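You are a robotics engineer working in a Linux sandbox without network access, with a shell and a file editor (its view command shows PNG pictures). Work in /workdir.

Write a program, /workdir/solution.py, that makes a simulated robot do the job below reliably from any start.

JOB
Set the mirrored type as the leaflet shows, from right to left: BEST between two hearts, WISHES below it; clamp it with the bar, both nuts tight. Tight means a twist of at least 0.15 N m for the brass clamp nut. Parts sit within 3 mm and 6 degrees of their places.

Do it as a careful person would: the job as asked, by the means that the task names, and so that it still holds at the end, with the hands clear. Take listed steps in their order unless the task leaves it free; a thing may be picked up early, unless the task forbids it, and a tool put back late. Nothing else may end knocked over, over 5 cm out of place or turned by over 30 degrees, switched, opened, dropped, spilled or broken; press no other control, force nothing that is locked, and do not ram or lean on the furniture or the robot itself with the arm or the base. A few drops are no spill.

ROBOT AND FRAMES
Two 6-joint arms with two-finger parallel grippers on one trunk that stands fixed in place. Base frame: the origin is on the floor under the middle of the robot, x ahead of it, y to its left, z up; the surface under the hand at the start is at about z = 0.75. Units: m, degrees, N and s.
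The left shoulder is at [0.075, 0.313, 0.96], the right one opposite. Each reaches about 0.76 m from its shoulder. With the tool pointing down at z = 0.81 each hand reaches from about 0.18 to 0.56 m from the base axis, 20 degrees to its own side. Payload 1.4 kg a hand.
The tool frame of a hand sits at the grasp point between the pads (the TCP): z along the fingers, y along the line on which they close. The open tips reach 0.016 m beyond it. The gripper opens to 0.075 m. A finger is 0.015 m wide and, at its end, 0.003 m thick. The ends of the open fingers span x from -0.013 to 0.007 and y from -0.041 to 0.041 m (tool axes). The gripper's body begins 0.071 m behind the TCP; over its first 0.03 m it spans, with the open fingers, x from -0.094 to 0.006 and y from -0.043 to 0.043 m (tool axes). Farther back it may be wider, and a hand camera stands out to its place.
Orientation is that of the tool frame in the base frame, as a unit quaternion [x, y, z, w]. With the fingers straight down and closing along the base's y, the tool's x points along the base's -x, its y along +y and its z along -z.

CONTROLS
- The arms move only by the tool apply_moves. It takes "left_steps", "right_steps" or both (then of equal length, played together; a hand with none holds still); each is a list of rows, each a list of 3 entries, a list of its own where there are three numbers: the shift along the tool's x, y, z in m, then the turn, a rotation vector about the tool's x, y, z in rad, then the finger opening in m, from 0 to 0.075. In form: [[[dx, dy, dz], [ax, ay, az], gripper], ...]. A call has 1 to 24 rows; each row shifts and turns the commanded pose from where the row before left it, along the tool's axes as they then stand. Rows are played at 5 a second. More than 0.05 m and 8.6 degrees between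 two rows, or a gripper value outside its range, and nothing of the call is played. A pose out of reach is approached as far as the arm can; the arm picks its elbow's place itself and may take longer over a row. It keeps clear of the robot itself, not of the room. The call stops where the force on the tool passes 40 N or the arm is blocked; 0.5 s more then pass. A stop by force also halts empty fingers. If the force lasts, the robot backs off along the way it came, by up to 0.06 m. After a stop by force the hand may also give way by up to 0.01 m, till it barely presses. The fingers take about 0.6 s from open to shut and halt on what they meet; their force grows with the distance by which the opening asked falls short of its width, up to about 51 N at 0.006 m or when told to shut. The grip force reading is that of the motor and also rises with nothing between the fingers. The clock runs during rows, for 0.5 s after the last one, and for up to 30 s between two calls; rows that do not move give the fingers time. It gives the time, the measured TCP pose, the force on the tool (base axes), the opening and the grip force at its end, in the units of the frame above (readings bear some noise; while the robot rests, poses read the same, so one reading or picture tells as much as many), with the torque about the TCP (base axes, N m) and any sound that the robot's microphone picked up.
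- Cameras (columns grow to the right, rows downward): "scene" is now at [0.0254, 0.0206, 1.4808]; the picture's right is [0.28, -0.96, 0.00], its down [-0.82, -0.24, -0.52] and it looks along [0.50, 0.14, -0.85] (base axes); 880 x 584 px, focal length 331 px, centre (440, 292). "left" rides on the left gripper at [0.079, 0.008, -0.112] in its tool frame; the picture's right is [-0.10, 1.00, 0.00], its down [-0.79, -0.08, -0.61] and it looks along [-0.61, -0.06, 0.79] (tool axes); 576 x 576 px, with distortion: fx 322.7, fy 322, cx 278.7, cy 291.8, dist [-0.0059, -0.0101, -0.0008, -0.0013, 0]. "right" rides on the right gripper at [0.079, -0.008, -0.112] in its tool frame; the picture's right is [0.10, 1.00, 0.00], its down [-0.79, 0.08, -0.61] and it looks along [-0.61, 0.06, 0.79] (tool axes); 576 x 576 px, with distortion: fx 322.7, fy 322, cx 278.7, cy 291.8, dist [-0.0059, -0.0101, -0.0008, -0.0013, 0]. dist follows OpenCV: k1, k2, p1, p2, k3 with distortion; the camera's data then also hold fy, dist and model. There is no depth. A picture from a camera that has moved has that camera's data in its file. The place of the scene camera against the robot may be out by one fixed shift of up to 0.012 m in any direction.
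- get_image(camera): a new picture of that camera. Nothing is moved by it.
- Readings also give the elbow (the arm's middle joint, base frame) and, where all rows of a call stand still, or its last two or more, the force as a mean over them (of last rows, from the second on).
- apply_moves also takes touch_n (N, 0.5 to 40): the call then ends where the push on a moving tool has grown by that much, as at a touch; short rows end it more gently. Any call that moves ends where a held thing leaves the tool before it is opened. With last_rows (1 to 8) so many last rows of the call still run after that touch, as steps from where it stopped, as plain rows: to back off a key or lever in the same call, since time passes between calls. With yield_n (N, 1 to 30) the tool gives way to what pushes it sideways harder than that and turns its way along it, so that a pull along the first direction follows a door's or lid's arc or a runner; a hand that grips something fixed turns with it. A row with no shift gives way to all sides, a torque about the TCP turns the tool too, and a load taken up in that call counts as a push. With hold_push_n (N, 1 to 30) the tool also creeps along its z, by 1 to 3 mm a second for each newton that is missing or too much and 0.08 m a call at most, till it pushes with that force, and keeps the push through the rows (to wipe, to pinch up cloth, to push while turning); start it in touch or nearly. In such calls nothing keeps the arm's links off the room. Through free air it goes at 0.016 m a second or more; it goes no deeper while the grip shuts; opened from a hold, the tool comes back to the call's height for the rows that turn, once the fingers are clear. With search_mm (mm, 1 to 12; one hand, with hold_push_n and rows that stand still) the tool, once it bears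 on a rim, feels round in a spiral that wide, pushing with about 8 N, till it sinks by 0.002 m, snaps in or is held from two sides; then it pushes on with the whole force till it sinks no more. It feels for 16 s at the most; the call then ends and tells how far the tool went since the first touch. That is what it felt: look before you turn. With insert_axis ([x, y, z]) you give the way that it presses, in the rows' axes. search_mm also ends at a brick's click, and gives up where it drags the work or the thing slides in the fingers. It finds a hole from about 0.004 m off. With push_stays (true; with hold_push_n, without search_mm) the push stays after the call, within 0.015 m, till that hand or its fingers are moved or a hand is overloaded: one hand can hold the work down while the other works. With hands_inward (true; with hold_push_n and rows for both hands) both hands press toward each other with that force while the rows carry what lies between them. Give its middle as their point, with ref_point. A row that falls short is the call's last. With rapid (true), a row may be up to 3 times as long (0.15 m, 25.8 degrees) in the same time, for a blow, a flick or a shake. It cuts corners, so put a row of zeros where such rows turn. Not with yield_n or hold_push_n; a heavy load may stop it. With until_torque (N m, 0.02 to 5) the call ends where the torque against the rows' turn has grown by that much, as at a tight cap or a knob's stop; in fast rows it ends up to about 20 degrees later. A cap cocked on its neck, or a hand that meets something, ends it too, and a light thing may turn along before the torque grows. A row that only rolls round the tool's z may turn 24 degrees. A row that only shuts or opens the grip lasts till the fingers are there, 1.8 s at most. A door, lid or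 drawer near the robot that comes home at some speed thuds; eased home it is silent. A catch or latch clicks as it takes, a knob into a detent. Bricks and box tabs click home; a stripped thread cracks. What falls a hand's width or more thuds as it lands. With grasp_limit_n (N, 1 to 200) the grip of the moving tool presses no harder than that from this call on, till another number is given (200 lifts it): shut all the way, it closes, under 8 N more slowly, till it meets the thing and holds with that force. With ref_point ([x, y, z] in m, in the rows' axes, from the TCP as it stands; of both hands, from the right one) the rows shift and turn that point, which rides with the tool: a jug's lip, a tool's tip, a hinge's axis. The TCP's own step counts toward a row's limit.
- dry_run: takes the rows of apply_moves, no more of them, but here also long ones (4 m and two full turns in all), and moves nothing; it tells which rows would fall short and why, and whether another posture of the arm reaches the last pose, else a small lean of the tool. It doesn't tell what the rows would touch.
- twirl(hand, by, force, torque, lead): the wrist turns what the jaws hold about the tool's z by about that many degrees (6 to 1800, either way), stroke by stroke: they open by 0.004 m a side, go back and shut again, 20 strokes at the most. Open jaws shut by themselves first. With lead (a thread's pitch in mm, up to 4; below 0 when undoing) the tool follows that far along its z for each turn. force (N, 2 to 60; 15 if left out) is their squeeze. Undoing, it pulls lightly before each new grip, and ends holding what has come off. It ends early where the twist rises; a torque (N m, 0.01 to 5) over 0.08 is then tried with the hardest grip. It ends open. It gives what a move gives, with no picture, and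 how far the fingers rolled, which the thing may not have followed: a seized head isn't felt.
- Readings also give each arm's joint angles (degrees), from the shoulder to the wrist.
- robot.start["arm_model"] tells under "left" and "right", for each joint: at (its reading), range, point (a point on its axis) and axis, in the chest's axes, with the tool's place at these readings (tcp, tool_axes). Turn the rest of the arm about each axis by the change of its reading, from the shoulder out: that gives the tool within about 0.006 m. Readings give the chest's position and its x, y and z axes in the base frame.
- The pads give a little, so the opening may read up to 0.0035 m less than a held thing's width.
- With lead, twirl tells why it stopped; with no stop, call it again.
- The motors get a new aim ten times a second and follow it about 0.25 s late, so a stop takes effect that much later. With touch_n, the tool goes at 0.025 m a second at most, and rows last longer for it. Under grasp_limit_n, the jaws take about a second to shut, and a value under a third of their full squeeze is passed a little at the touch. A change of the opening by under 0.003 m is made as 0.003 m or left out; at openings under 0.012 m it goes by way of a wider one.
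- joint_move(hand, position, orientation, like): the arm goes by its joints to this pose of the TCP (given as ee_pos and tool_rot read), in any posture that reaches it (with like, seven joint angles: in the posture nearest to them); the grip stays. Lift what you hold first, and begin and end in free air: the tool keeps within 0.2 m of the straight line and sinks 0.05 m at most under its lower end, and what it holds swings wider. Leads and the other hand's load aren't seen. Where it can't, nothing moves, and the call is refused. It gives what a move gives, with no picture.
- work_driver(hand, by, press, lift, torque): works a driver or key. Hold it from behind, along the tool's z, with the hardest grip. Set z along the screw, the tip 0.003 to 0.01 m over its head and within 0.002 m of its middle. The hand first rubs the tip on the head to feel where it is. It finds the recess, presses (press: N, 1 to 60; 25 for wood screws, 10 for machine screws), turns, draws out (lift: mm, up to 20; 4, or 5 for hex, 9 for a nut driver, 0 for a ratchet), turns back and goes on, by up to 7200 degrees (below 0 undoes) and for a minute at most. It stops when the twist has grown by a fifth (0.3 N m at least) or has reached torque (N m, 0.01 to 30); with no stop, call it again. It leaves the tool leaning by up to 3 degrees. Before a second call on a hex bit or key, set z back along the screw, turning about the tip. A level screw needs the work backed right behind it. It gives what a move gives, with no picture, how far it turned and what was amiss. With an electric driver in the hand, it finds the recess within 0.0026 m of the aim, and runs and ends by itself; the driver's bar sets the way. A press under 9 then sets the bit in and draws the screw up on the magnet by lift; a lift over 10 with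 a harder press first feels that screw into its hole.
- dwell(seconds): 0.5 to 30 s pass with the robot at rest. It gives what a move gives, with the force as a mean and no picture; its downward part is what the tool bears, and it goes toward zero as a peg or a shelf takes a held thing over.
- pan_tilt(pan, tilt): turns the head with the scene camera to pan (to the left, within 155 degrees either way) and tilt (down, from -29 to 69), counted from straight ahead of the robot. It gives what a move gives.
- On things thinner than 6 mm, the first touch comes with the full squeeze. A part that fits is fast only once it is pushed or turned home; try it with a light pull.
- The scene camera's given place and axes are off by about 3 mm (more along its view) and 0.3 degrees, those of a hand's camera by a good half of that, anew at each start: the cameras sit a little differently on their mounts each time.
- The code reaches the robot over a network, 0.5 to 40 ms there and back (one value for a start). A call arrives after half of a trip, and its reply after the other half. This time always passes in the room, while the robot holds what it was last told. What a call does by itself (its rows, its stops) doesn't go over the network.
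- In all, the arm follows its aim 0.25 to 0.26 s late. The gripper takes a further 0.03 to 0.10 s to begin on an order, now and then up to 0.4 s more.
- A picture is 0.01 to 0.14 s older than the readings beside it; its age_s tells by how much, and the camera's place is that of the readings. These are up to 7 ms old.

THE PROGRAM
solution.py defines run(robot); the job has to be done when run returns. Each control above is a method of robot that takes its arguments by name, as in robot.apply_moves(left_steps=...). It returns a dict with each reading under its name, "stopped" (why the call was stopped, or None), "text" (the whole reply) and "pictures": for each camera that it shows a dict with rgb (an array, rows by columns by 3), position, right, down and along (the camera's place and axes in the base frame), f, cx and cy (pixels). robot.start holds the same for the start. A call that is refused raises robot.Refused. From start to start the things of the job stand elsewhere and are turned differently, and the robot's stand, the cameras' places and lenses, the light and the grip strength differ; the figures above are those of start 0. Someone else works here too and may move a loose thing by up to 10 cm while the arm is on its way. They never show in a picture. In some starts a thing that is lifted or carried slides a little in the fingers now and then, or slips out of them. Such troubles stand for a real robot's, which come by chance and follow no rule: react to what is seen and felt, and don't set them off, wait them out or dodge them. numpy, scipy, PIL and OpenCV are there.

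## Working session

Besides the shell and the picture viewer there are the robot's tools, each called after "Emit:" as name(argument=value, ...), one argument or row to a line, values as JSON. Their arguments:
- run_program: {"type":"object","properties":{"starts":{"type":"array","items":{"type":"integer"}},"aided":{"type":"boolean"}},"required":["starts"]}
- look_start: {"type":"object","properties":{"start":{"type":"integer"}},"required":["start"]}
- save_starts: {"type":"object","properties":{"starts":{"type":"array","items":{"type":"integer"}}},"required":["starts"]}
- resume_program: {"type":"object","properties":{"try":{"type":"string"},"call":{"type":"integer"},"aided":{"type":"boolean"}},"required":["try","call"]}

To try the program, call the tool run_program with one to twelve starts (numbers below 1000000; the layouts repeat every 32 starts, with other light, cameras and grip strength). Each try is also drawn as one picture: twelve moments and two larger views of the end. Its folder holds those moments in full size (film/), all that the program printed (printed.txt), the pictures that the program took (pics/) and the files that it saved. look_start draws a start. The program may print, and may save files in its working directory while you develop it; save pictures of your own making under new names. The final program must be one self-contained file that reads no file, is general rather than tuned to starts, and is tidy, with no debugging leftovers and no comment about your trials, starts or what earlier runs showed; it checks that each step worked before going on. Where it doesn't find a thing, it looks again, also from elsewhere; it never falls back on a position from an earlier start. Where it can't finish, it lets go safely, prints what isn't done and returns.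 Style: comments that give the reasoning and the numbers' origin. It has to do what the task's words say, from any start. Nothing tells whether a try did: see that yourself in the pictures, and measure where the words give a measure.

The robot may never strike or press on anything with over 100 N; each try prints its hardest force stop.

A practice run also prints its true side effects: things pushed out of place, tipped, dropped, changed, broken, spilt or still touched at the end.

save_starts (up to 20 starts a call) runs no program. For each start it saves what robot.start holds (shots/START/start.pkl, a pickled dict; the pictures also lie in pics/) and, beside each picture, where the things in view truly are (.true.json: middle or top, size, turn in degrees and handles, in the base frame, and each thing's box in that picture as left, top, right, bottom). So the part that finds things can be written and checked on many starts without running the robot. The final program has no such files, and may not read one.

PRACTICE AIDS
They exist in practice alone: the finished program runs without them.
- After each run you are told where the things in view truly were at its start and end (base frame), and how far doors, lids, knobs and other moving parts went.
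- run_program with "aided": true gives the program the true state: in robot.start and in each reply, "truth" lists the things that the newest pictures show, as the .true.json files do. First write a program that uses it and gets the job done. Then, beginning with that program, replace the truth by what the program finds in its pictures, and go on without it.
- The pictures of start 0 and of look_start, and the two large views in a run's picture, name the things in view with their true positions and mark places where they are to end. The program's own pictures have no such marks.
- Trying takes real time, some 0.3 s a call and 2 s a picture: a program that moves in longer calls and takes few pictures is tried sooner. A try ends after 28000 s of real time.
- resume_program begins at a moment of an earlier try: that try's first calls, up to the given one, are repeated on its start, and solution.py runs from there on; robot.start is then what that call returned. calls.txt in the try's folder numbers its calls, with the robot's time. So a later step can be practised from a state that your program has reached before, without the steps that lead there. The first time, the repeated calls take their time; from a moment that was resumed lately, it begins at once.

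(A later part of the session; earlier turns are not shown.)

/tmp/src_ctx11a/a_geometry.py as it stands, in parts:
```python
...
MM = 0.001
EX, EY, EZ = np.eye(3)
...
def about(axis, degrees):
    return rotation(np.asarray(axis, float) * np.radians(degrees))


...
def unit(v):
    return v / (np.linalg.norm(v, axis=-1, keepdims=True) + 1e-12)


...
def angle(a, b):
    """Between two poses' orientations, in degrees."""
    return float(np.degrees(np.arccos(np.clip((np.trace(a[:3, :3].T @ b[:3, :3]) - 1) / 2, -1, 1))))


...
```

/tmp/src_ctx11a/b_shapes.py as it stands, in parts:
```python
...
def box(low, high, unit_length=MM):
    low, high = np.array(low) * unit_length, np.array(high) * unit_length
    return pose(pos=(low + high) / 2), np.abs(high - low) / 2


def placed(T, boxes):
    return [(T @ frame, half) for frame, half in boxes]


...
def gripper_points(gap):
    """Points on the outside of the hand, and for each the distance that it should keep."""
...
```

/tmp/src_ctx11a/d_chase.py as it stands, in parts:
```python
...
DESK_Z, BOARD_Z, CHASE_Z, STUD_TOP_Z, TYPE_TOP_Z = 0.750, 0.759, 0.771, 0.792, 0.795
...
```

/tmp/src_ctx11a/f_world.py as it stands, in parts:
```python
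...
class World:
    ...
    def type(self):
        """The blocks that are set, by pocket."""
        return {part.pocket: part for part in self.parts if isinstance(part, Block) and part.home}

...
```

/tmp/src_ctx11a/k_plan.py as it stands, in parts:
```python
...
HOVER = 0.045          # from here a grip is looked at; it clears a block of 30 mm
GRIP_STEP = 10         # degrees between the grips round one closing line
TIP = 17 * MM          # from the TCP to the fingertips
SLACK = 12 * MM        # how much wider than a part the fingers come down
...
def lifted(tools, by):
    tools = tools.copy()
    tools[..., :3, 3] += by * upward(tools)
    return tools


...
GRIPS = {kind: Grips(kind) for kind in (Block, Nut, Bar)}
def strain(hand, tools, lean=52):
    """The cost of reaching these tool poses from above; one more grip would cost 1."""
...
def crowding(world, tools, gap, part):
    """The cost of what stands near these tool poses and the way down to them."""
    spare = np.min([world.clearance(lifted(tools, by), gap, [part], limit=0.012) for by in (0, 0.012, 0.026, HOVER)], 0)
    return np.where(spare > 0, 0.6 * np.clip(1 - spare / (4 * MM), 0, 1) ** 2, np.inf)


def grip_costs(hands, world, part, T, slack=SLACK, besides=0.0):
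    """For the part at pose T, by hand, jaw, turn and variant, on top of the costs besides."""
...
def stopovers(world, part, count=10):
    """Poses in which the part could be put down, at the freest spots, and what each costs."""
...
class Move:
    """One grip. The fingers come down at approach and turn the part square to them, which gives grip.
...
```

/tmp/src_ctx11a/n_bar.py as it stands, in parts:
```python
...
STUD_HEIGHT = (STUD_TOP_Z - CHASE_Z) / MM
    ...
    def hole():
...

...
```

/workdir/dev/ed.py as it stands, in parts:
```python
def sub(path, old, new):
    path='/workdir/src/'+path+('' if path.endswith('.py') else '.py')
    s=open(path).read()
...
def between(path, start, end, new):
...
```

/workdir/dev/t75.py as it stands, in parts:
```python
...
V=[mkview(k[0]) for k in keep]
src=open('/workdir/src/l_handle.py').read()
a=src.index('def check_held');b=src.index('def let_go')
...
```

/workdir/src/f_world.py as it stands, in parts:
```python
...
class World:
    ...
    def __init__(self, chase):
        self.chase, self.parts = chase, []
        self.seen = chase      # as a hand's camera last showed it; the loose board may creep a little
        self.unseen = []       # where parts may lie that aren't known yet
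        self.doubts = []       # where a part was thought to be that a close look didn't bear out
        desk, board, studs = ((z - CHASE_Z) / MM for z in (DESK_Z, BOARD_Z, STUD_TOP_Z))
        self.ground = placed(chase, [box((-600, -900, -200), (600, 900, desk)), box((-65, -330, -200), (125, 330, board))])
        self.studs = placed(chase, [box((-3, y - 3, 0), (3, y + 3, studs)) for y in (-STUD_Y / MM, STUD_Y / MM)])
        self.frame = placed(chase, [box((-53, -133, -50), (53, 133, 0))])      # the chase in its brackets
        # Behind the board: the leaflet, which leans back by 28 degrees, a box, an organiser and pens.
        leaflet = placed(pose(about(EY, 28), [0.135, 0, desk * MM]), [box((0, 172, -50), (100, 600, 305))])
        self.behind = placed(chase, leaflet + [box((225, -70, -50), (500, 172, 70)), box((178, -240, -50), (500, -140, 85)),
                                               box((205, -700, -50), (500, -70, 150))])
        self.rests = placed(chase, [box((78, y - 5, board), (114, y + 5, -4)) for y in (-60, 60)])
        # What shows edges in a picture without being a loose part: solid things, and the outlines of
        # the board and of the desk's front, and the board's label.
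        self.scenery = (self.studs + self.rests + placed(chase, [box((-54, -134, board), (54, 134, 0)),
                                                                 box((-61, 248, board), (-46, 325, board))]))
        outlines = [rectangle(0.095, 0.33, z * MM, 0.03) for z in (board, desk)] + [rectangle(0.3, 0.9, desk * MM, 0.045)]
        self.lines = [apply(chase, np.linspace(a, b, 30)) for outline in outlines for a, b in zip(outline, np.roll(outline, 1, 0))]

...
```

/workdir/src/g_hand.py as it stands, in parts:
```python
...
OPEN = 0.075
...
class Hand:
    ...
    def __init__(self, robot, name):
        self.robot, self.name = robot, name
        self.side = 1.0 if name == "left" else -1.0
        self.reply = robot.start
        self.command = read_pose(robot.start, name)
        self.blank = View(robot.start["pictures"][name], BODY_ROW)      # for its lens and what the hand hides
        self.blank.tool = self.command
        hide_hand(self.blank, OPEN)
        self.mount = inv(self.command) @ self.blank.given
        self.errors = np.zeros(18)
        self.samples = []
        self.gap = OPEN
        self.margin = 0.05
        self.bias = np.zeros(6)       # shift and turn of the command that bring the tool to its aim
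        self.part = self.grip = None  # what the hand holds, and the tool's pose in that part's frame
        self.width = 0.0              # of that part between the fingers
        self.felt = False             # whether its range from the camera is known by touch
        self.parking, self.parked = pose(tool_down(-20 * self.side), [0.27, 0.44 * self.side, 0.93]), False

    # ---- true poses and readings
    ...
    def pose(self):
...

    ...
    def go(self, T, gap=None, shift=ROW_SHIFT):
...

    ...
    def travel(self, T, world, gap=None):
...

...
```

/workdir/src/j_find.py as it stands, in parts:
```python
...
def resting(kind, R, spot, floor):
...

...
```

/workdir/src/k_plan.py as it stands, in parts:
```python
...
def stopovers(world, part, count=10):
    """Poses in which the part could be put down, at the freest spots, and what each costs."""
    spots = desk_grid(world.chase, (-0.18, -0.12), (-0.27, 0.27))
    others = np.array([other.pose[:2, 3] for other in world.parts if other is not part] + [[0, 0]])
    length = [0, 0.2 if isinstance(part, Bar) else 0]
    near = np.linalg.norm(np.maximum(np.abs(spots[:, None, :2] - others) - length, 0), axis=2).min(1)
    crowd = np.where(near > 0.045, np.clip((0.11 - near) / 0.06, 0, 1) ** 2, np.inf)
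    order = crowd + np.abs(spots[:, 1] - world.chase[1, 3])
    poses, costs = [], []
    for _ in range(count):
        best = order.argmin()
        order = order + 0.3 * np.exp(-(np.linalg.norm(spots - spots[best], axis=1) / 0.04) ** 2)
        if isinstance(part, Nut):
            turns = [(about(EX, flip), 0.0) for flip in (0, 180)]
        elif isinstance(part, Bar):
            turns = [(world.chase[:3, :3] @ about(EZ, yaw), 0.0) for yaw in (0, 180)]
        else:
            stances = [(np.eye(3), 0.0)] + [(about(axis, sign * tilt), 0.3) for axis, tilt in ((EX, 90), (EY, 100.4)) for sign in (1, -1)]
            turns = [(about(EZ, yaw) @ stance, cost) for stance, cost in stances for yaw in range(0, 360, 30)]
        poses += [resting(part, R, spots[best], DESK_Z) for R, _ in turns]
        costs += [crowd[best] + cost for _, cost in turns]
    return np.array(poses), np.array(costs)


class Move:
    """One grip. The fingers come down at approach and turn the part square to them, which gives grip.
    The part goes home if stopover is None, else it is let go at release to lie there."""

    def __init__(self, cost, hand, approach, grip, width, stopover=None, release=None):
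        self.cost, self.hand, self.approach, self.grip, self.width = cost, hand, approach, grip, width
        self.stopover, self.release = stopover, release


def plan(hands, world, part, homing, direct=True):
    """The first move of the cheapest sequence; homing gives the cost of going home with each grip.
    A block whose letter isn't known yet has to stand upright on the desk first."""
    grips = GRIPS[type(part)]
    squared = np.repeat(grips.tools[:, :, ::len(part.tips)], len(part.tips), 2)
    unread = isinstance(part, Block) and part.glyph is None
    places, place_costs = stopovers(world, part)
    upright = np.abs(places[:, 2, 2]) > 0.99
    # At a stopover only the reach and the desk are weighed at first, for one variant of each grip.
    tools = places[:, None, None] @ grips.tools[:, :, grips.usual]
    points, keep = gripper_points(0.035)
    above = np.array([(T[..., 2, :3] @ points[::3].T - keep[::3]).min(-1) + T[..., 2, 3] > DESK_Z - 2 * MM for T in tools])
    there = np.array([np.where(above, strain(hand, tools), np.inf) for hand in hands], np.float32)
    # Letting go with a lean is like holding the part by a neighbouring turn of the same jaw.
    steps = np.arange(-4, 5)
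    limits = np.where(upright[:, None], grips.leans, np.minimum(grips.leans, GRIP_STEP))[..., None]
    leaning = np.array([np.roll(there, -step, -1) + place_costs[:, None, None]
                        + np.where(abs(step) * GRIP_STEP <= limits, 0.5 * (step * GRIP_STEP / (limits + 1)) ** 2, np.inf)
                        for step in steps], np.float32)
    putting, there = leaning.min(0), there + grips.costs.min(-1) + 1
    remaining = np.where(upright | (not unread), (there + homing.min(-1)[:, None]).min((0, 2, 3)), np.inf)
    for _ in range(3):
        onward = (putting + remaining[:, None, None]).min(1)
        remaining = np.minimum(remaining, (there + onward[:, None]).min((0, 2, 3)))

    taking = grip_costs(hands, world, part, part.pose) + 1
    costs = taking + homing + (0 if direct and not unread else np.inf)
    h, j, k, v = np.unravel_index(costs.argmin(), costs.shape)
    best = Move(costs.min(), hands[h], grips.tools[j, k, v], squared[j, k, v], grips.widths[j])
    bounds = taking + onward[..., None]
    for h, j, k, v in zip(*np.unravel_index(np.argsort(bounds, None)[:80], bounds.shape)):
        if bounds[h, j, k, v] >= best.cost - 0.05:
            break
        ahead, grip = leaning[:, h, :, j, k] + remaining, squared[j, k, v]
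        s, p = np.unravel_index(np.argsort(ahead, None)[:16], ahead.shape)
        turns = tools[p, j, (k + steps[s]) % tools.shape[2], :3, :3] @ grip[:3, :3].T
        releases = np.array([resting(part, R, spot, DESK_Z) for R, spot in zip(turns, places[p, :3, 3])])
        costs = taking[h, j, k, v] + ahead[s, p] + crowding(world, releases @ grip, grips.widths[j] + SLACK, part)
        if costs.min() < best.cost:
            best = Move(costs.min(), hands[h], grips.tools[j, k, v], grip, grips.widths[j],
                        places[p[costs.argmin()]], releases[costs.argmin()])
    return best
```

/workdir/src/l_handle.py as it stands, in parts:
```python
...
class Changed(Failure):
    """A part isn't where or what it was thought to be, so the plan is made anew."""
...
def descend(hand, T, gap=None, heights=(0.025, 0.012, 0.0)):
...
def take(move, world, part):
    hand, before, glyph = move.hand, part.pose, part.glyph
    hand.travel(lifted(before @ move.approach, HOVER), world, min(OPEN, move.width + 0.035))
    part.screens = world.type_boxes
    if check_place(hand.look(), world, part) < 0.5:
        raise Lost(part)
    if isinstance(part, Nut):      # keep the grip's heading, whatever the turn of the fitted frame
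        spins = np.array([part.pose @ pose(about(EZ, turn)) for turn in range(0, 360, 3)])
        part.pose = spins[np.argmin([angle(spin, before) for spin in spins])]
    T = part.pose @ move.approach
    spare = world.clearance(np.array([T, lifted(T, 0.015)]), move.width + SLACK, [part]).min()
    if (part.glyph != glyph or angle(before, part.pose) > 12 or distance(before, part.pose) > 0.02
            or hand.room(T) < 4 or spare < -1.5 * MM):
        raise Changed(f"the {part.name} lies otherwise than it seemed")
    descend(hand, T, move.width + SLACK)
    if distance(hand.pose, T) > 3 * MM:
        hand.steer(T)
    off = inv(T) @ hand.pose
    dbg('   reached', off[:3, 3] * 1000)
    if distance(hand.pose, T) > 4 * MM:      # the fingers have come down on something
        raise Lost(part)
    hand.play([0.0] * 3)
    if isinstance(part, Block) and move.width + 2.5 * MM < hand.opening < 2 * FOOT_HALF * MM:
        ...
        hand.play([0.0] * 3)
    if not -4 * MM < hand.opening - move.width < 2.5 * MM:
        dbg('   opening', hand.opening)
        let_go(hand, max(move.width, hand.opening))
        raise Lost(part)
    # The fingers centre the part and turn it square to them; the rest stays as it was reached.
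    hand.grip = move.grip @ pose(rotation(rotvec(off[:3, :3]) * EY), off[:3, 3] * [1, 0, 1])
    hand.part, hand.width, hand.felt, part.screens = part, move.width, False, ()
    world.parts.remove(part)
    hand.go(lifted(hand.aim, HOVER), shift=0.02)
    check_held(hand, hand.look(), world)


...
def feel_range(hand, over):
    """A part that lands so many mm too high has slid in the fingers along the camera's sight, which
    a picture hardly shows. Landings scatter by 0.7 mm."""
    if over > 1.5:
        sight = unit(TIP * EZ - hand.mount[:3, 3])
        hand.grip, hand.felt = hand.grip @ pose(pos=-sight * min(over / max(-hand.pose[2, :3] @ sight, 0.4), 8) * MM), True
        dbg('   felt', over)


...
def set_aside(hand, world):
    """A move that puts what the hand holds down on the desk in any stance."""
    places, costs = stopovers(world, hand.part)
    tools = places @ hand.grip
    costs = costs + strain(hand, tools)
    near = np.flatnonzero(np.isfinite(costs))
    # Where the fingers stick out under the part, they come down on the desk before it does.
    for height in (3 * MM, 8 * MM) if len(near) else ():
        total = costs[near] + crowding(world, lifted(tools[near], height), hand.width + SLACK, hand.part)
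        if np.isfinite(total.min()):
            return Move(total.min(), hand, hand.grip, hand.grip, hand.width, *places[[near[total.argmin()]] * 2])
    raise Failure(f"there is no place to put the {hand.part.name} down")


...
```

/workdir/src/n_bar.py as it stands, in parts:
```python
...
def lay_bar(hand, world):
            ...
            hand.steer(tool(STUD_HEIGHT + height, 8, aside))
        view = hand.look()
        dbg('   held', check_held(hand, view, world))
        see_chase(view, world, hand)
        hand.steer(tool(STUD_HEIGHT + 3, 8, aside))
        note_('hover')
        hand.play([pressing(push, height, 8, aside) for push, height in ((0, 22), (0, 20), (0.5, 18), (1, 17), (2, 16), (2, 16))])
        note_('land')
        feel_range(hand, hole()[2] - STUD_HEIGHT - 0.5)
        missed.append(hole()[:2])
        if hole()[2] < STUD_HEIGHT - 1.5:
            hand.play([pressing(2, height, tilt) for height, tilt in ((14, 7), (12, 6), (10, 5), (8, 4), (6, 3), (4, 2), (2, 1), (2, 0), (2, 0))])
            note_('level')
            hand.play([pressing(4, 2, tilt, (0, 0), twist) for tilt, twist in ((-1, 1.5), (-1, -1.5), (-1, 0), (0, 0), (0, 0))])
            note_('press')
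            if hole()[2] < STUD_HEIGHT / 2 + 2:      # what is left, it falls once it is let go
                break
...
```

View /tmp/a.png

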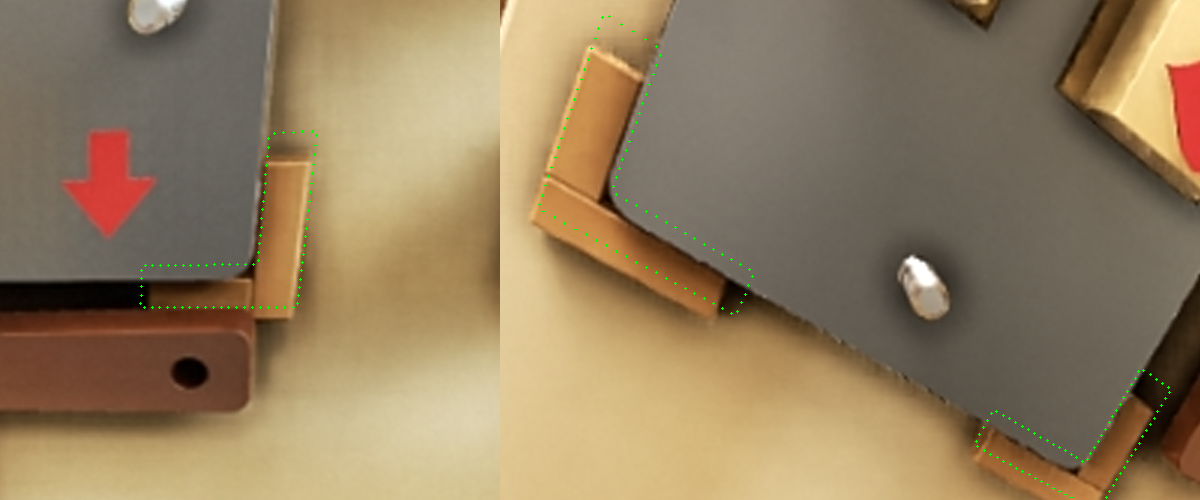

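```bash
cd /workdir/dev && python3 - <<'E'
from ed import *
sub('f_world','''        self.frame = placed(chase, [box((-53, -133, -50), (53, 133, 0))])      # the chase in its brackets
''','''        brackets = [box((26 * x, 105 * y, -50), (53 * x, 133 * y, 0)) for x in (-1, 1) for y in (-1, 1)]
        self.frame = placed(chase, brackets + [box((-45, -125, -50), (45, 125, 0))])
''')
sub('k_plan','''            turns = [(about(EX, flip), 0.0) for flip in (0, 180)]
''','''            turns = [(about(EX, flip), 0.0) for flip in (0, 180)]
            turns += [(about(EZ, yaw) @ about(EX, 90), 0.3) for yaw in range(0, 360, 30)]      # halfway in turning it over
''')
between('k_plan','class Move:',None,'''class Move:
    """One grip. The fingers come down at approach, wider than the part by slack, and turn it square to
    them, which gives grip. The part goes home if stopover is None, else it is let go at release to lie there."""

    def __init__(self, cost, hand, approach, grip, width, slack=SLACK, stopover=None, release=None):
        self.cost, self.hand, self.approach, self.grip, self.width, self.slack = cost, hand, approach, grip, width, slack
        self.stopover, self.release = stopover, release


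def taking_costs(hands, world, part):
    """Of each grip on the part as it lies, and the slack for it. In a narrow gap the fingers come down
    with half of that. Where a hand has failed before, another grip is preferred."""
    wide, narrow = (grip_costs(hands, world, part, part.pose, SLACK / share) + share for share in (1, 2))
    costs, tools = np.minimum(wide, narrow), part.pose @ GRIPS[type(part)].tools
    for h, hand in enumerate(hands):
        for T in hand.failures:
            alike = np.exp(4 * ((tools[..., :3, :3] * T[:3, :3]).sum((-1, -2)) - 3))      # a third at 30 degrees
            costs[h] += 0.5 * alike * (np.linalg.norm(tools[..., :3, 3] - T[:3, 3], axis=-1) < 0.025)
    return costs, np.where(narrow < wide, SLACK / 2, SLACK)


def plan(hands, world, part, homing, direct=True):
    """The first move of the cheapest sequence; homing gives the cost of going home with each grip.
    A block whose letter isn't known yet has to stand upright on the desk first."""
    grips = GRIPS[type(part)]
    squared = np.repeat(grips.tools[:, :, ::len(part.tips)], len(part.tips), 2)
    unread = isinstance(part, Block) and part.glyph is None
    # Once a nut is in the hand, any of its jaws may be counted as any other.
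    alike = np.eye(len(grips.widths), dtype=bool) | isinstance(part, Nut)
    places, place_costs = stopovers(world, part)
    upright = np.abs(places[:, 2, 2]) > 0.99
    # At a stopover only the reach and the desk are weighed at first, for one variant of each grip.
    tools = places[:, None, None] @ grips.tools[:, :, grips.usual]
    points, keep = gripper_points(0.035)
    above = np.array([(T[..., 2, :3] @ points[::3].T - keep[::3]).min(-1) + T[..., 2, 3] > DESK_Z - 2 * MM for T in tools])
    there = np.array([np.where(above, strain(hand, tools), np.inf) for hand in hands], np.float32)
    # Letting go with a lean is like holding the part by a neighbouring turn of the same jaw.
    steps = np.arange(-4, 5)
    limits = np.where(upright[:, None], grips.leans, np.minimum(grips.leans, GRIP_STEP))[..., None]
    leaning = np.array([np.roll(there, -step, -1) + place_costs[:, None, None]
                        + np.where(abs(step) * GRIP_STEP <= limits, 0.5 * (step * GRIP_STEP / (limits + 1)) ** 2, np.inf)
                        for step in steps], np.float32)
    putting, there = leaning.min(0), there + grips.costs.min(-1) + 1
    remaining = np.where(upright | (not unread), (there + homing.min(-1)[:, None]).min((0, 2, 3)), np.inf)
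    for _ in range(3):
        onward = (putting + remaining[:, None, None]).min(1)
        onward = np.stack([onward[:, same].min(1) for same in alike], 1)
        remaining = np.minimum(remaining, (there + onward[:, None]).min((0, 2, 3)))

    taking, slack = taking_costs(hands, world, part)
    costs = taking + homing + (0 if direct and not unread else np.inf)
    h, j, k, v = np.unravel_index(costs.argmin(), costs.shape)
    best = Move(costs.min(), hands[h], grips.tools[j, k, v], squared[j, k, v], grips.widths[j], slack[h, j, k, v])
    bounds = taking + onward[..., None]
    for h, j, k, v in zip(*np.unravel_index(np.argsort(bounds, None)[:80], bounds.shape)):
        if bounds[h, j, k, v] >= best.cost - 0.05:
            break
        ahead, grip = np.where(alike[j], leaning[:, h, :, :, k] + remaining[:, None], np.inf), squared[j, k, v]
        s, p, i = np.unravel_index(np.argsort(ahead, None)[:16], ahead.shape)
        lying, releases = (np.array([resting(part, T[:3, :3] @ grip[:3, :3].T, spot, DESK_Z) for T, spot in zip(ends, places[p, :3, 3])])
                           for ends in (tools[p, i, k], tools[p, i, (k + steps[s]) % tools.shape[3 - 1]]))
        costs = taking[h, j, k, v] + ahead[s, p, i] + crowding(world, releases @ grip, grips.widths[j] + SLACK, part)
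        if costs.min() < best.cost:
            best = Move(costs.min(), hands[h], grips.tools[j, k, v], grip, grips.widths[j], slack[h, j, k, v],
                        lying[costs.argmin()], releases[costs.argmin()])
    return best
'''.replace('tools.shape[3 - 1]','tools.shape[2]'))
sub('g_hand','''        self.felt = False             # whether its range from the camera is known by touch
''','''        self.felt = False             # whether its range from the camera is known by touch
        self.failures = []            # tool poses at which it has failed to take a part
''')
sub('l_handle','''    hand.travel(lifted(before @ move.approach, HOVER), world, min(OPEN, move.width + 0.035))
    part.screens''','''    hand.failures.append(before @ move.approach)      # till it has worked
    hand.travel(lifted(before @ move.approach, HOVER), world, min(OPEN, move.width + 0.035))
    part.screens''')
sub('l_handle','''lifted(T, 0.015)]), move.width + SLACK, [part]).min()''','''lifted(T, 0.015)]), move.width + move.slack, [part]).min()''')
sub('l_handle','''    descend(hand, T, move.width + SLACK)''','''    descend(hand, T, move.width + move.slack)''')
sub('l_handle','''    world.parts.remove(part)
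    hand.go(lifted(hand.aim, HOVER), shift=0.02)''','''    world.parts.remove(part)
    hand.failures.pop()
    hand.go(lifted(hand.aim, HOVER), shift=0.02)''')
sub('l_handle','''        raise Changed(f"the {part.name} lies otherwise than it seemed")''','''        if part.glyph != glyph or angle(before, part.pose) > 12:      # the grip wasn't at fault
            hand.failures.pop()
        raise Changed(f"the {part.name} lies otherwise than it seemed")''')
sub('l_handle','''    places, costs = stopovers(world, hand.part)
    tools = places @ hand.grip''','''    places, costs = stopovers(world, hand.part)
    if isinstance(hand.part, Nut):      # in any turn about its axis
        places = (places[:, None] @ [pose(about(EZ, turn)) for turn in range(0, 360, 15)]).reshape(-1, 4, 4)
        costs = np.repeat(costs, 24)
    tools = places @ hand.grip''')
sub('l_handle','''hand.grip, hand.grip, hand.width, *places''','''hand.grip, hand.grip, hand.width, SLACK, *places''')
sub('l_handle','''    """A part that lands so many mm too high has slid in the fingers along the camera's sight, which
    a picture hardly shows. Landings scatter by 0.7 mm."""
    if over > 1.5:
        sight = unit(TIP * EZ - hand.mount[:3, 3])
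        hand.grip, hand.felt = hand.grip @ pose(pos=-sight * min(over / max(-hand.pose[2, :3] @ sight, 0.4), 8) * MM), True''','''    """A part that lands so many mm too high has slid in the fingers along the camera's sight, which
    a picture hardly shows. Landings scatter by 0.7 mm."""
    if abs(over) > 1.5:
        sight = unit(TIP * EZ - hand.mount[:3, 3])
        hand.grip, hand.felt = hand.grip @ pose(pos=-sight * np.clip(over / max(-hand.pose[2, :3] @ sight, 0.4), -5, 8) * MM), True''')
sub('n_bar','feel_range(hand, hole()[2] - STUD_HEIGHT - 0.5)','feel_range(hand, max(0.0, hole()[2] - STUD_HEIGHT - 0.5))')
E
grep -n "def start_nut" -A3 ../src/o_nuts.py | head -5; grep -h "hover\|land" ../runs/03[23]*/dev.txt | grep -v "err\|rot" | grep "land \[.*\] \[.*\] \[.*\] 0.01" | cut -c1-150 | head -50
```

```text
40:def start_nut(hand, world, side):
41-    """Puts the nut over the stud and gives it a first stroke."""
42-    nut = hand.part
43-    if hand.grip[2, 2] > 0:
   land [-1.13 -1.59 14.17] [-2.82  0.69 45.43] [-8.32 -0.07 -0.44] 0.0186 [([-1, 3, 33], 9, -90.0)]
   land [-0.67  0.09 19.99] [-0.75 -2.12 50.8 ] [-8.2  -0.23  0.04] 0.0191 [([1, -3, 40], 9, -90.0)]
   land [-1.43 -0.77 10.07] [-0.75 -2.5  37.3 ] [-7.24 -0.5  -0.15] 0.0191 [([-2, 0, 28], 8, -90.0)]
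   land [ 0.1  -1.81 15.08] [-0.67  0.72 48.05] [-8.78 -0.46 -0.17] 0.0189 [([0, 2, 32], 9, -89.0)]
   land [-0.02 -0.12 13.09] [-1.13  1.97 43.05] [-7.97 -0.63 -0.25] 0.0188 [([-1, 2, 30], 8, -90.0)]
   land [ 0.91 -0.37 24.3 ] [ 1.1   2.16 57.21] [-8.76 -0.2   0.07] 0.0187 [([2, 4, 42], 9, -90.0)]
   land [-1.45  1.2  13.3 ] [-0.81  3.1  41.83] [-7.59  0.52  0.14] 0.0187 [([-2, 2, 31], 8, -90.0)]
   land [-1.82 -1.65 13.89] [-2.48  0.73 45.88] [-8.52  0.22 -0.19] 0.0187 [([-1, 2, 32], 9, -90.0)]
   land [-0.49 -0.33 13.8 ] [-1.14  1.7  43.34] [-7.86 -0.24 -0.16] 0.0187 [([-1, 2, 31], 8, -90.0)]
   land [-0.61  0.67 15.93] [-0.79  2.68 45.36] [-7.83 -0.57 -0.01] 0.0187 [([-2, 2, 33], 8, -91.0)]
   land [ 0.4   1.92 11.  ] [ 1.07  3.63 38.17] [-7.23  0.18  0.17] 0.0187 [([0, 2, 28], 7, -90.0)]
   land [ 0.21 -0.34 13.13] [ 1.41  1.84 43.7 ] [-8.14  0.11  0.31] 0.0191 [([-1, 3, 33], 9, -90.0)]
   land [ 0.46 -0.22 18.28] [ 0.31 -2.37 48.73] [-8.1   0.31  0.02] 0.0198 [([0, -1, 38], 17, -90.0)]
   land [-0.05  0.15 21.07] [-0.25  2.44 52.41] [-8.34 -0.24 -0.04] 0.0189 [([0, 5, 40], 8, -90.0)]
   land [ 0.17 -1.21 11.72] [ 0.43  0.62 39.77] [-7.46 -0.31  0.09] 0.0189 [([-1, 2, 26], 8, -90.0)]
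   land [ 1.57 -0.97 21.2 ] [ 0.7   1.2  51.74] [-8.13 -0.34 -0.21] 0.0191 [([2, 3, 42], 10, -90.0)]
   land [-0.09  0.23 21.1 ] [ 0.18  2.4  51.68] [-8.14 -0.23  0.09] 0.0191 [([1, 4, 41], 10, -90.0)]
   land [ 0.44  1.93 20.25] [ 0.96  4.18 51.31] [-8.27 -0.19  0.15] 0.0191 [([1, 4, 42], 10, -90.0)]
   land [-2.36 -1.24 12.45] [-2.25  0.65 41.01] [-7.6   0.07  0.02] 0.0191 [([-1, 2, 32], 10, -90.0)]
   land [ 1.08  0.23 21.05] [ 0.5   2.41 51.65] [-8.15 -0.11 -0.15] 0.019 [([-1, 5, 40], 9, -90.0)]
   land [ 0.55 -0.82 21.49] [ 1.03  1.5  53.09] [-8.41 -0.28  0.15] 0.019 [([0, 5, 41], 9, -89.0)]
   land [-0.07  0.59 21.35] [-1.03  2.63 50.92] [-7.87 -0.46 -0.22] 0.0187 [([-2, 5, 35], 6, -90.0)]
   land [ 0.08 -0.03 20.23] [ 0.46  2.15 50.87] [-8.15 -0.02  0.1 ] 0.0187 [([-1, 4, 36], 6, -90.0)]
   land [-0.01 -0.46 13.31] [ 0.24  1.41 41.64] [-7.54 -0.29  0.09] 0.0187 [([-2, 2, 27], 5, -90.0)]
   land [-1.57 -1.46 11.67] [-1.25 -3.34 40.09] [-7.56 -0.44 -0.06] 0.0191 [([-1, 0, 31], 8, -90.0)]
   land [-1.05 -1.75 13.1 ] [-2.37  0.68 45.43] [-8.61 -0.01 -0.35] 0.0191 [([-2, 3, 33], 10, -90.0)]
   land [ 0.72 -1.41 21.21] [ 0.33  0.8  52.05] [-8.21 -0.2  -0.09] 0.0189 [([-1, 0, 41], 9, -90.0)]
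   land [-0.25  0.86 12.92] [-0.45  2.71 41.08] [-7.49 -0.26 -0.04] 0.0189 [([-2, 2, 30], 8, -90.0)]
   land [ 0.01  4.45 17.75] [-1.37  2.05 49.88] [-8.56  0.53  0.33] 0.0194 [([-1, -1, 34], 17, -90.0)]
   land [ 4.03  1.21 24.97] [ 3.64 -1.62 59.82] [-9.28  0.9   0.03] 0.0194 [([2, -3, 40], 15, -90.0)]
   land [ 3.19 -1.13 22.2 ] [ 3.46 -3.16 51.68] [-7.84  0.93 -0.13] 0.0194 [([2, -4, 38], 14, -90.0)]
   land [ 1.76  0.52 15.3 ] [ 1.72 -1.58 45.34] [-7.99  0.27 -0.01] 0.0194 [([-1, 0, 30], 14, -90.0)]
```

```bash
cd /workdir && wc -l src/*.py && cat src/o_nuts.py
```

```text
   143 src/a_geometry.py
    73 src/b_shapes.py
   228 src/c_vision.py
    39 src/d_chase.py
   165 src/e_parts.py
    58 src/f_world.py
   268 src/g_hand.py
    57 src/h_setup.py
    41 src/i_survey.py
   293 src/j_find.py
   177 src/k_plan.py
   169 src/l_handle.py
   203 src/m_type.py
   118 src/n_bar.py
   192 src/o_nuts.py
   328 src/y_job.py
    15 src/z_run.py
  2567 total
# ---------------------------------------------------------------- the nuts
# A hand that points straight down hardly reaches the studs, so it may lean, and it turns the nut in
# strokes round the stud's axis rather than round its own. Heights are those of a nut's middle.

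NUT_START = STUD_HEIGHT + 5      # mm; it lies on the stud's tip
NUT_CAUGHT = 20.8                # the tip has centred it, and it lies on the thread's first turn
NUT_SEAT = BAR_SEAT + 8 + 5      # it lies on the bar
PITCH = 1.0                      # mm a turn
NUT_WIDTH = 24 * MM
TIGHT = 0.28                     # N m as read; 0.15 are asked for, and friction adds 0.05 to 0.1
JAW_STEP = 15                    # degrees between a nut's jaws


def on_stud(side, height, yaw=0.0, aside=(0, 0)):
    """A nut's pose in the chase's frame; aside is in mm and turns with it."""
    return pose(about(EZ, yaw), [0, side * STUD_Y, height * MM]) @ pose(pos=np.array([*aside, 0]) * MM)


def strokes(costs):
    """From costs by hand and heading, those of clockwise strokes by length (1 to 10 steps), hand and first heading."""
    worst = np.maximum.accumulate([np.roll(costs, step, 1) for step in range(11)])[1:]
    return worst + (3.0 / np.arange(1, 11)).reshape(-1, *[1] * costs.ndim)


def arc(start, end):
    """The turns of a stroke's rows, the first being that of its beginning."""
    return np.linspace(start, end, int(abs(end - start) / 7.6) + 2)


def starting_costs(hands, world, nut, side):
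    """Of each grip for putting the nut on the stud and giving it a first stroke, either face up."""
    options = []
    for flip in (np.eye(4), FLIP):
        T = world.chase @ on_stud(side, NUT_CAUGHT) @ flip
        costs = grip_costs(hands, world, nut, T) + 1.5 * obliqueness(hands[0], T @ GRIPS[Nut].tools) ** 2
        options.append(strokes(costs).min((0, 2), keepdims=True)[0] + 0 * GRIPS[Nut].widths[:, None, None])
    return np.min(options, 0)


def start_nut(hand, world, side):
    """Puts the nut over the stud and gives it a first stroke."""
    nut = hand.part
    if hand.grip[2, 2] > 0:
        hand.grip = FLIP @ hand.grip
    hand.grip = pose(about(EZ, -heading(hand.grip[:3, 0]))) @ hand.grip      # the nut's x now points to the camera
    tools = np.array([world.chase @ on_stud(side, NUT_CAUGHT, yaw) @ hand.grip for yaw in range(0, 360, JAW_STEP)])
    costs = strokes((strain(hand, tools) + crowding(world, tools, hand.width + SLACK, nut))[None])[:, 0]
    if not np.isfinite(costs.min()):
        raise Failure("there is no room to put the nut on")
    steps, first = np.unravel_index(costs.argmin(), costs.shape)
    first, length = first * JAW_STEP, (steps + 1) * JAW_STEP
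    dbg('   first stroke', first, length, costs.min())

    def tool(height, turn, aside=(0, 0)):
        return world.seen @ on_stud(side, height, first - turn, aside) @ hand.grip

    def pressing(push, *where):
        return hand.bearing(tool(*where), apply(world.seen, [0, side * STUD_Y, STUD_HEIGHT * MM]), -push * EZ)

    def place():
        return (inv(world.seen @ on_stud(side, 0, first)) @ hand.pose @ inv(hand.grip))[:3, 3] / MM

    def note_(tag):
        rel = inv(world.seen) @ hand.pose @ inv(hand.grip)
        dbg('   ' + tag, (rel[:3, 3] - [0, side * STUD_Y, 0]) * 1000, rel[:3, 2], '%.1f' % heading(rel[:3, 0]), hand.opening, hand.reply[hand.name + '_ft_torque'], truth(hand, 'nut'), hand.reply.get('sound'))

    hand.travel(tool(NUT_START + 25, 0), world)
    missed, slant = [], obliqueness(hand, tool(NUT_START, 0))
    allowance = np.array([-3.0 * slant, 0])      # a held nut shows some 3 mm farther off than it is
    for _ in range(10):
        aside = allowance + next_aim(missed, (1.2 + 1.5 * slant, 1.2))
        for height in (16, 9):
            hand.steer(tool(NUT_START + height, 0, aside))
        view = hand.look()
        dbg('   held', check_held(hand, view, world))
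        see_chase(view, world, hand)
        hand.steer(tool(NUT_START + 3, 0, aside))
        note_('hover')
        hand.play([pressing(push, NUT_START + height, 0, aside) for height, push in ((1, 0), (-1, 0), (-2, 1), (-3, 2), (-3, 2.5))])
        note_('land')
        feel_range(hand, place()[2] - NUT_START)
        early = place()[2] < (NUT_START + NUT_CAUGHT) / 2
        missed.append(place()[:2] - allowance)
        dbg('   aim', aside, missed[-1])
        try:
            hand.play([pressing(2.5, NUT_START - 3, turn, aside) for turn in arc(0, length)[1:]])
            note_('forth')
            # A nut that has taken the thread doesn't follow a light pull. The joints' friction eats 5 mm of it.
            before = hand.pose
            hand.go(hand.biased(shifted(before, 13 * MM * EZ)), shift=0.005)
        except Failure:
            let_go(hand, hand.width)      # it may be on its thread by now, and must not be pulled at
            raise
        note_('pull')
        if hand.pose[2, 3] < before[2, 3] + 3.5 * MM:
            break
        hand.play(hand.line(hand.aim, hand.biased(tool(NUT_START + 20, length)), 0.01)
                  + [hand.joints(hand.biased(tool(NUT_START + 25, turn)))[0] for turn in arc(length, 0)[1:]])
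    else:
        raise Failure("the nut didn't go onto its stud")
    nut.side, nut.height, nut.home = side, NUT_CAUGHT - PITCH * length / (360 if early else 720), True
    nut.pose = world.chase @ on_stud(side, nut.height)
    world.parts.append(nut)
    let_go(hand, hand.width)


def see_nut(views, world, side):
    """The nut that these views show on the stud, if any. It is home if it sits square on the thread."""
    for view in views:
        trace(view)
    nuts = [Nut(world.seen @ on_stud(side, height)) for height in (NUT_SEAT, NUT_SEAT + 3, NUT_CAUGHT, NUT_START)]
    for nut in nuts:
        nut.screens = world.type_boxes
        nut.merit = refine(nut, views, loose(2, 3)) * (warmth(nut, views) > Nut.warmth)
    nut = max(nuts, key=lambda nut: nut.merit)
    # The height shows up to 1.5 mm too great, which would have the nut run into its seat unawares.
    nut.side, nut.height = side, (inv(world.seen) @ nut.pose)[2, 3] / MM - 1.5
    nut.home = nut.height < NUT_CAUGHT + 1.5 and nut.pose[2, 2] > np.cos(np.radians(10))
    dbg('   see nut', ['%.2f' % n.merit for n in nuts], '%.1f' % nut.height, nut.pose[2, :3], nut.home)
    return nut if nut.merit > 0.5 else None


def choose_strokes(hands, world, nut):
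    """The hand, its grip at a stroke's beginning, and the stroke's length in degrees."""
    costs = strokes(grip_costs(hands, world, nut, world.chase @ on_stud(nut.side, NUT_CAUGHT)))
    if not np.isfinite(costs.min()):
        raise Failure("there is no room to turn the nut")
    steps, h, j, k, v = np.unravel_index(costs.argmin(), costs.shape)
    return hands[h], GRIPS[Nut].tools[j, k, v], (steps + 1) * JAW_STEP


def turn_nut(hand, world, nut, grip, length, down_to):
    """Turns the nut till it is tight or, by the count of its turns, down to that height."""
    gap = NUT_WIDTH + SLACK + 2 * MM
    # Fingers that reach below the bar's top shut on the bar. Their lowest corner keeps 2.8 mm over it,
    # and a little more while the nut is high.
    lowest = BAR_SEAT + 8 + 2.8 - apply(grip, finger_points(0, 1, [TIP / MM]))[:, 2].min() / MM

    def tool(turn, lift=0.0):
        return world.seen @ on_stud(nut.side, max(lowest + nut.rise, nut.height - 2.5) + lift, -turn) @ grip

    def take_hold():
        for _ in range(5):
            above = hand.steer(tool(0))
            if above < -1.2 * MM:
                hand.steer(tool(0, 2), gap, by_way_of=[tool(0, 9)])
            elif above < 1.8 * MM:
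                break
        hand.play([0.0])
        note_('shut %d %.1f' % (_, above * 1000))

    def check_hold():
        """The pads give by 1.1 to 2 mm on the nut, and by less than 0.5 mm with a finger on the bar."""
        given = NUT_WIDTH - hand.opening
        if not 0.5 * MM < given < 4 * MM:
            nut.rise += 1.0 if given < 4 * MM else 0.0
            let_go(hand, NUT_WIDTH)
            raise Lost(nut) if given > NUT_WIDTH / 2 else Failure("the fingers didn't close on the nut")

    def note_(tag):
        rel = inv(world.seen) @ hand.pose @ inv(grip)
        dbg('   ' + tag, '%.1f' % -heading(rel[:3, 0]), rel[:3, 3] * 1000 - [0, nut.side * 108, 0], 'dq6 %.2f' % np.degrees(hand.q - inverse(hand.name, hand.command)[0])[5], 'M', hand.reply[hand.name + '_ft_torque'][2], hand.reply[hand.name + '_gripper_force'], hand.opening, [t for t in truth(hand, 'clamp') if abs(t[0][1] - 108 * nut.side) < 9 or abs(t[0][1]) < 9] if tag[0] != 's' else '', hand.reply.get('sound'))

    hand.travel(tool(0, 36), world, gap)
    hand.steer(tool(0, 22))
    see_chase(hand.look(), world, hand)
    for lift in (12, 2):
        hand.steer(tool(0, lift))
    for stroke in itertools.count():
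        end, turn, loaded = min(length, (nut.height - down_to) / PITCH * 360), 0.0, 0
        # The seat is soft: the twist builds up over half a turn. There it is read every few degrees, and the
        # grip is taken anew before the fingers, which slip at 0.3 to 0.5 N m, have rolled off the rim.
        free = nut.height - PITCH * end / 360 > NUT_SEAT + 0.3
        take_hold()
        check_hold()
        while turn < end and loaded < 4 and nut.twist < TIGHT:
            turns = arc(turn, end if free else min(end, turn + (12 if max(nut.twists[-3:], default=0) > 0.17 else 30)))
            hand.play([hand.joints(hand.biased(tool(ahead)))[0] for ahead in turns[1:]])
            check_hold()
            turn = turns[-1]
            nut.twists += (hand.reply[hand.name + "_ft_torque"][2],)
            loaded += nut.twists[-1] > 0.17
            note_('stroke %d %.2f' % (stroke, nut.height - PITCH * turn / 360))
        nut.height -= PITCH * turn / 360
        if nut.twist >= TIGHT or nut.height < down_to + 0.05 or stroke > 30:
            break
        # The joints' friction eats 5 mm of the way up, and as much of the way down.
        hand.steer(tool(0, 2), gap, by_way_of=[tool(back, 9) for back in arc(turn, 0)])
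        if stroke % 5 == 4:
            see_chase(hand.look(), world, hand)
    hand.play([gap] + hand.line(hand.aim, lifted(hand.aim, HOVER), 0.015))
    note_('end')
```

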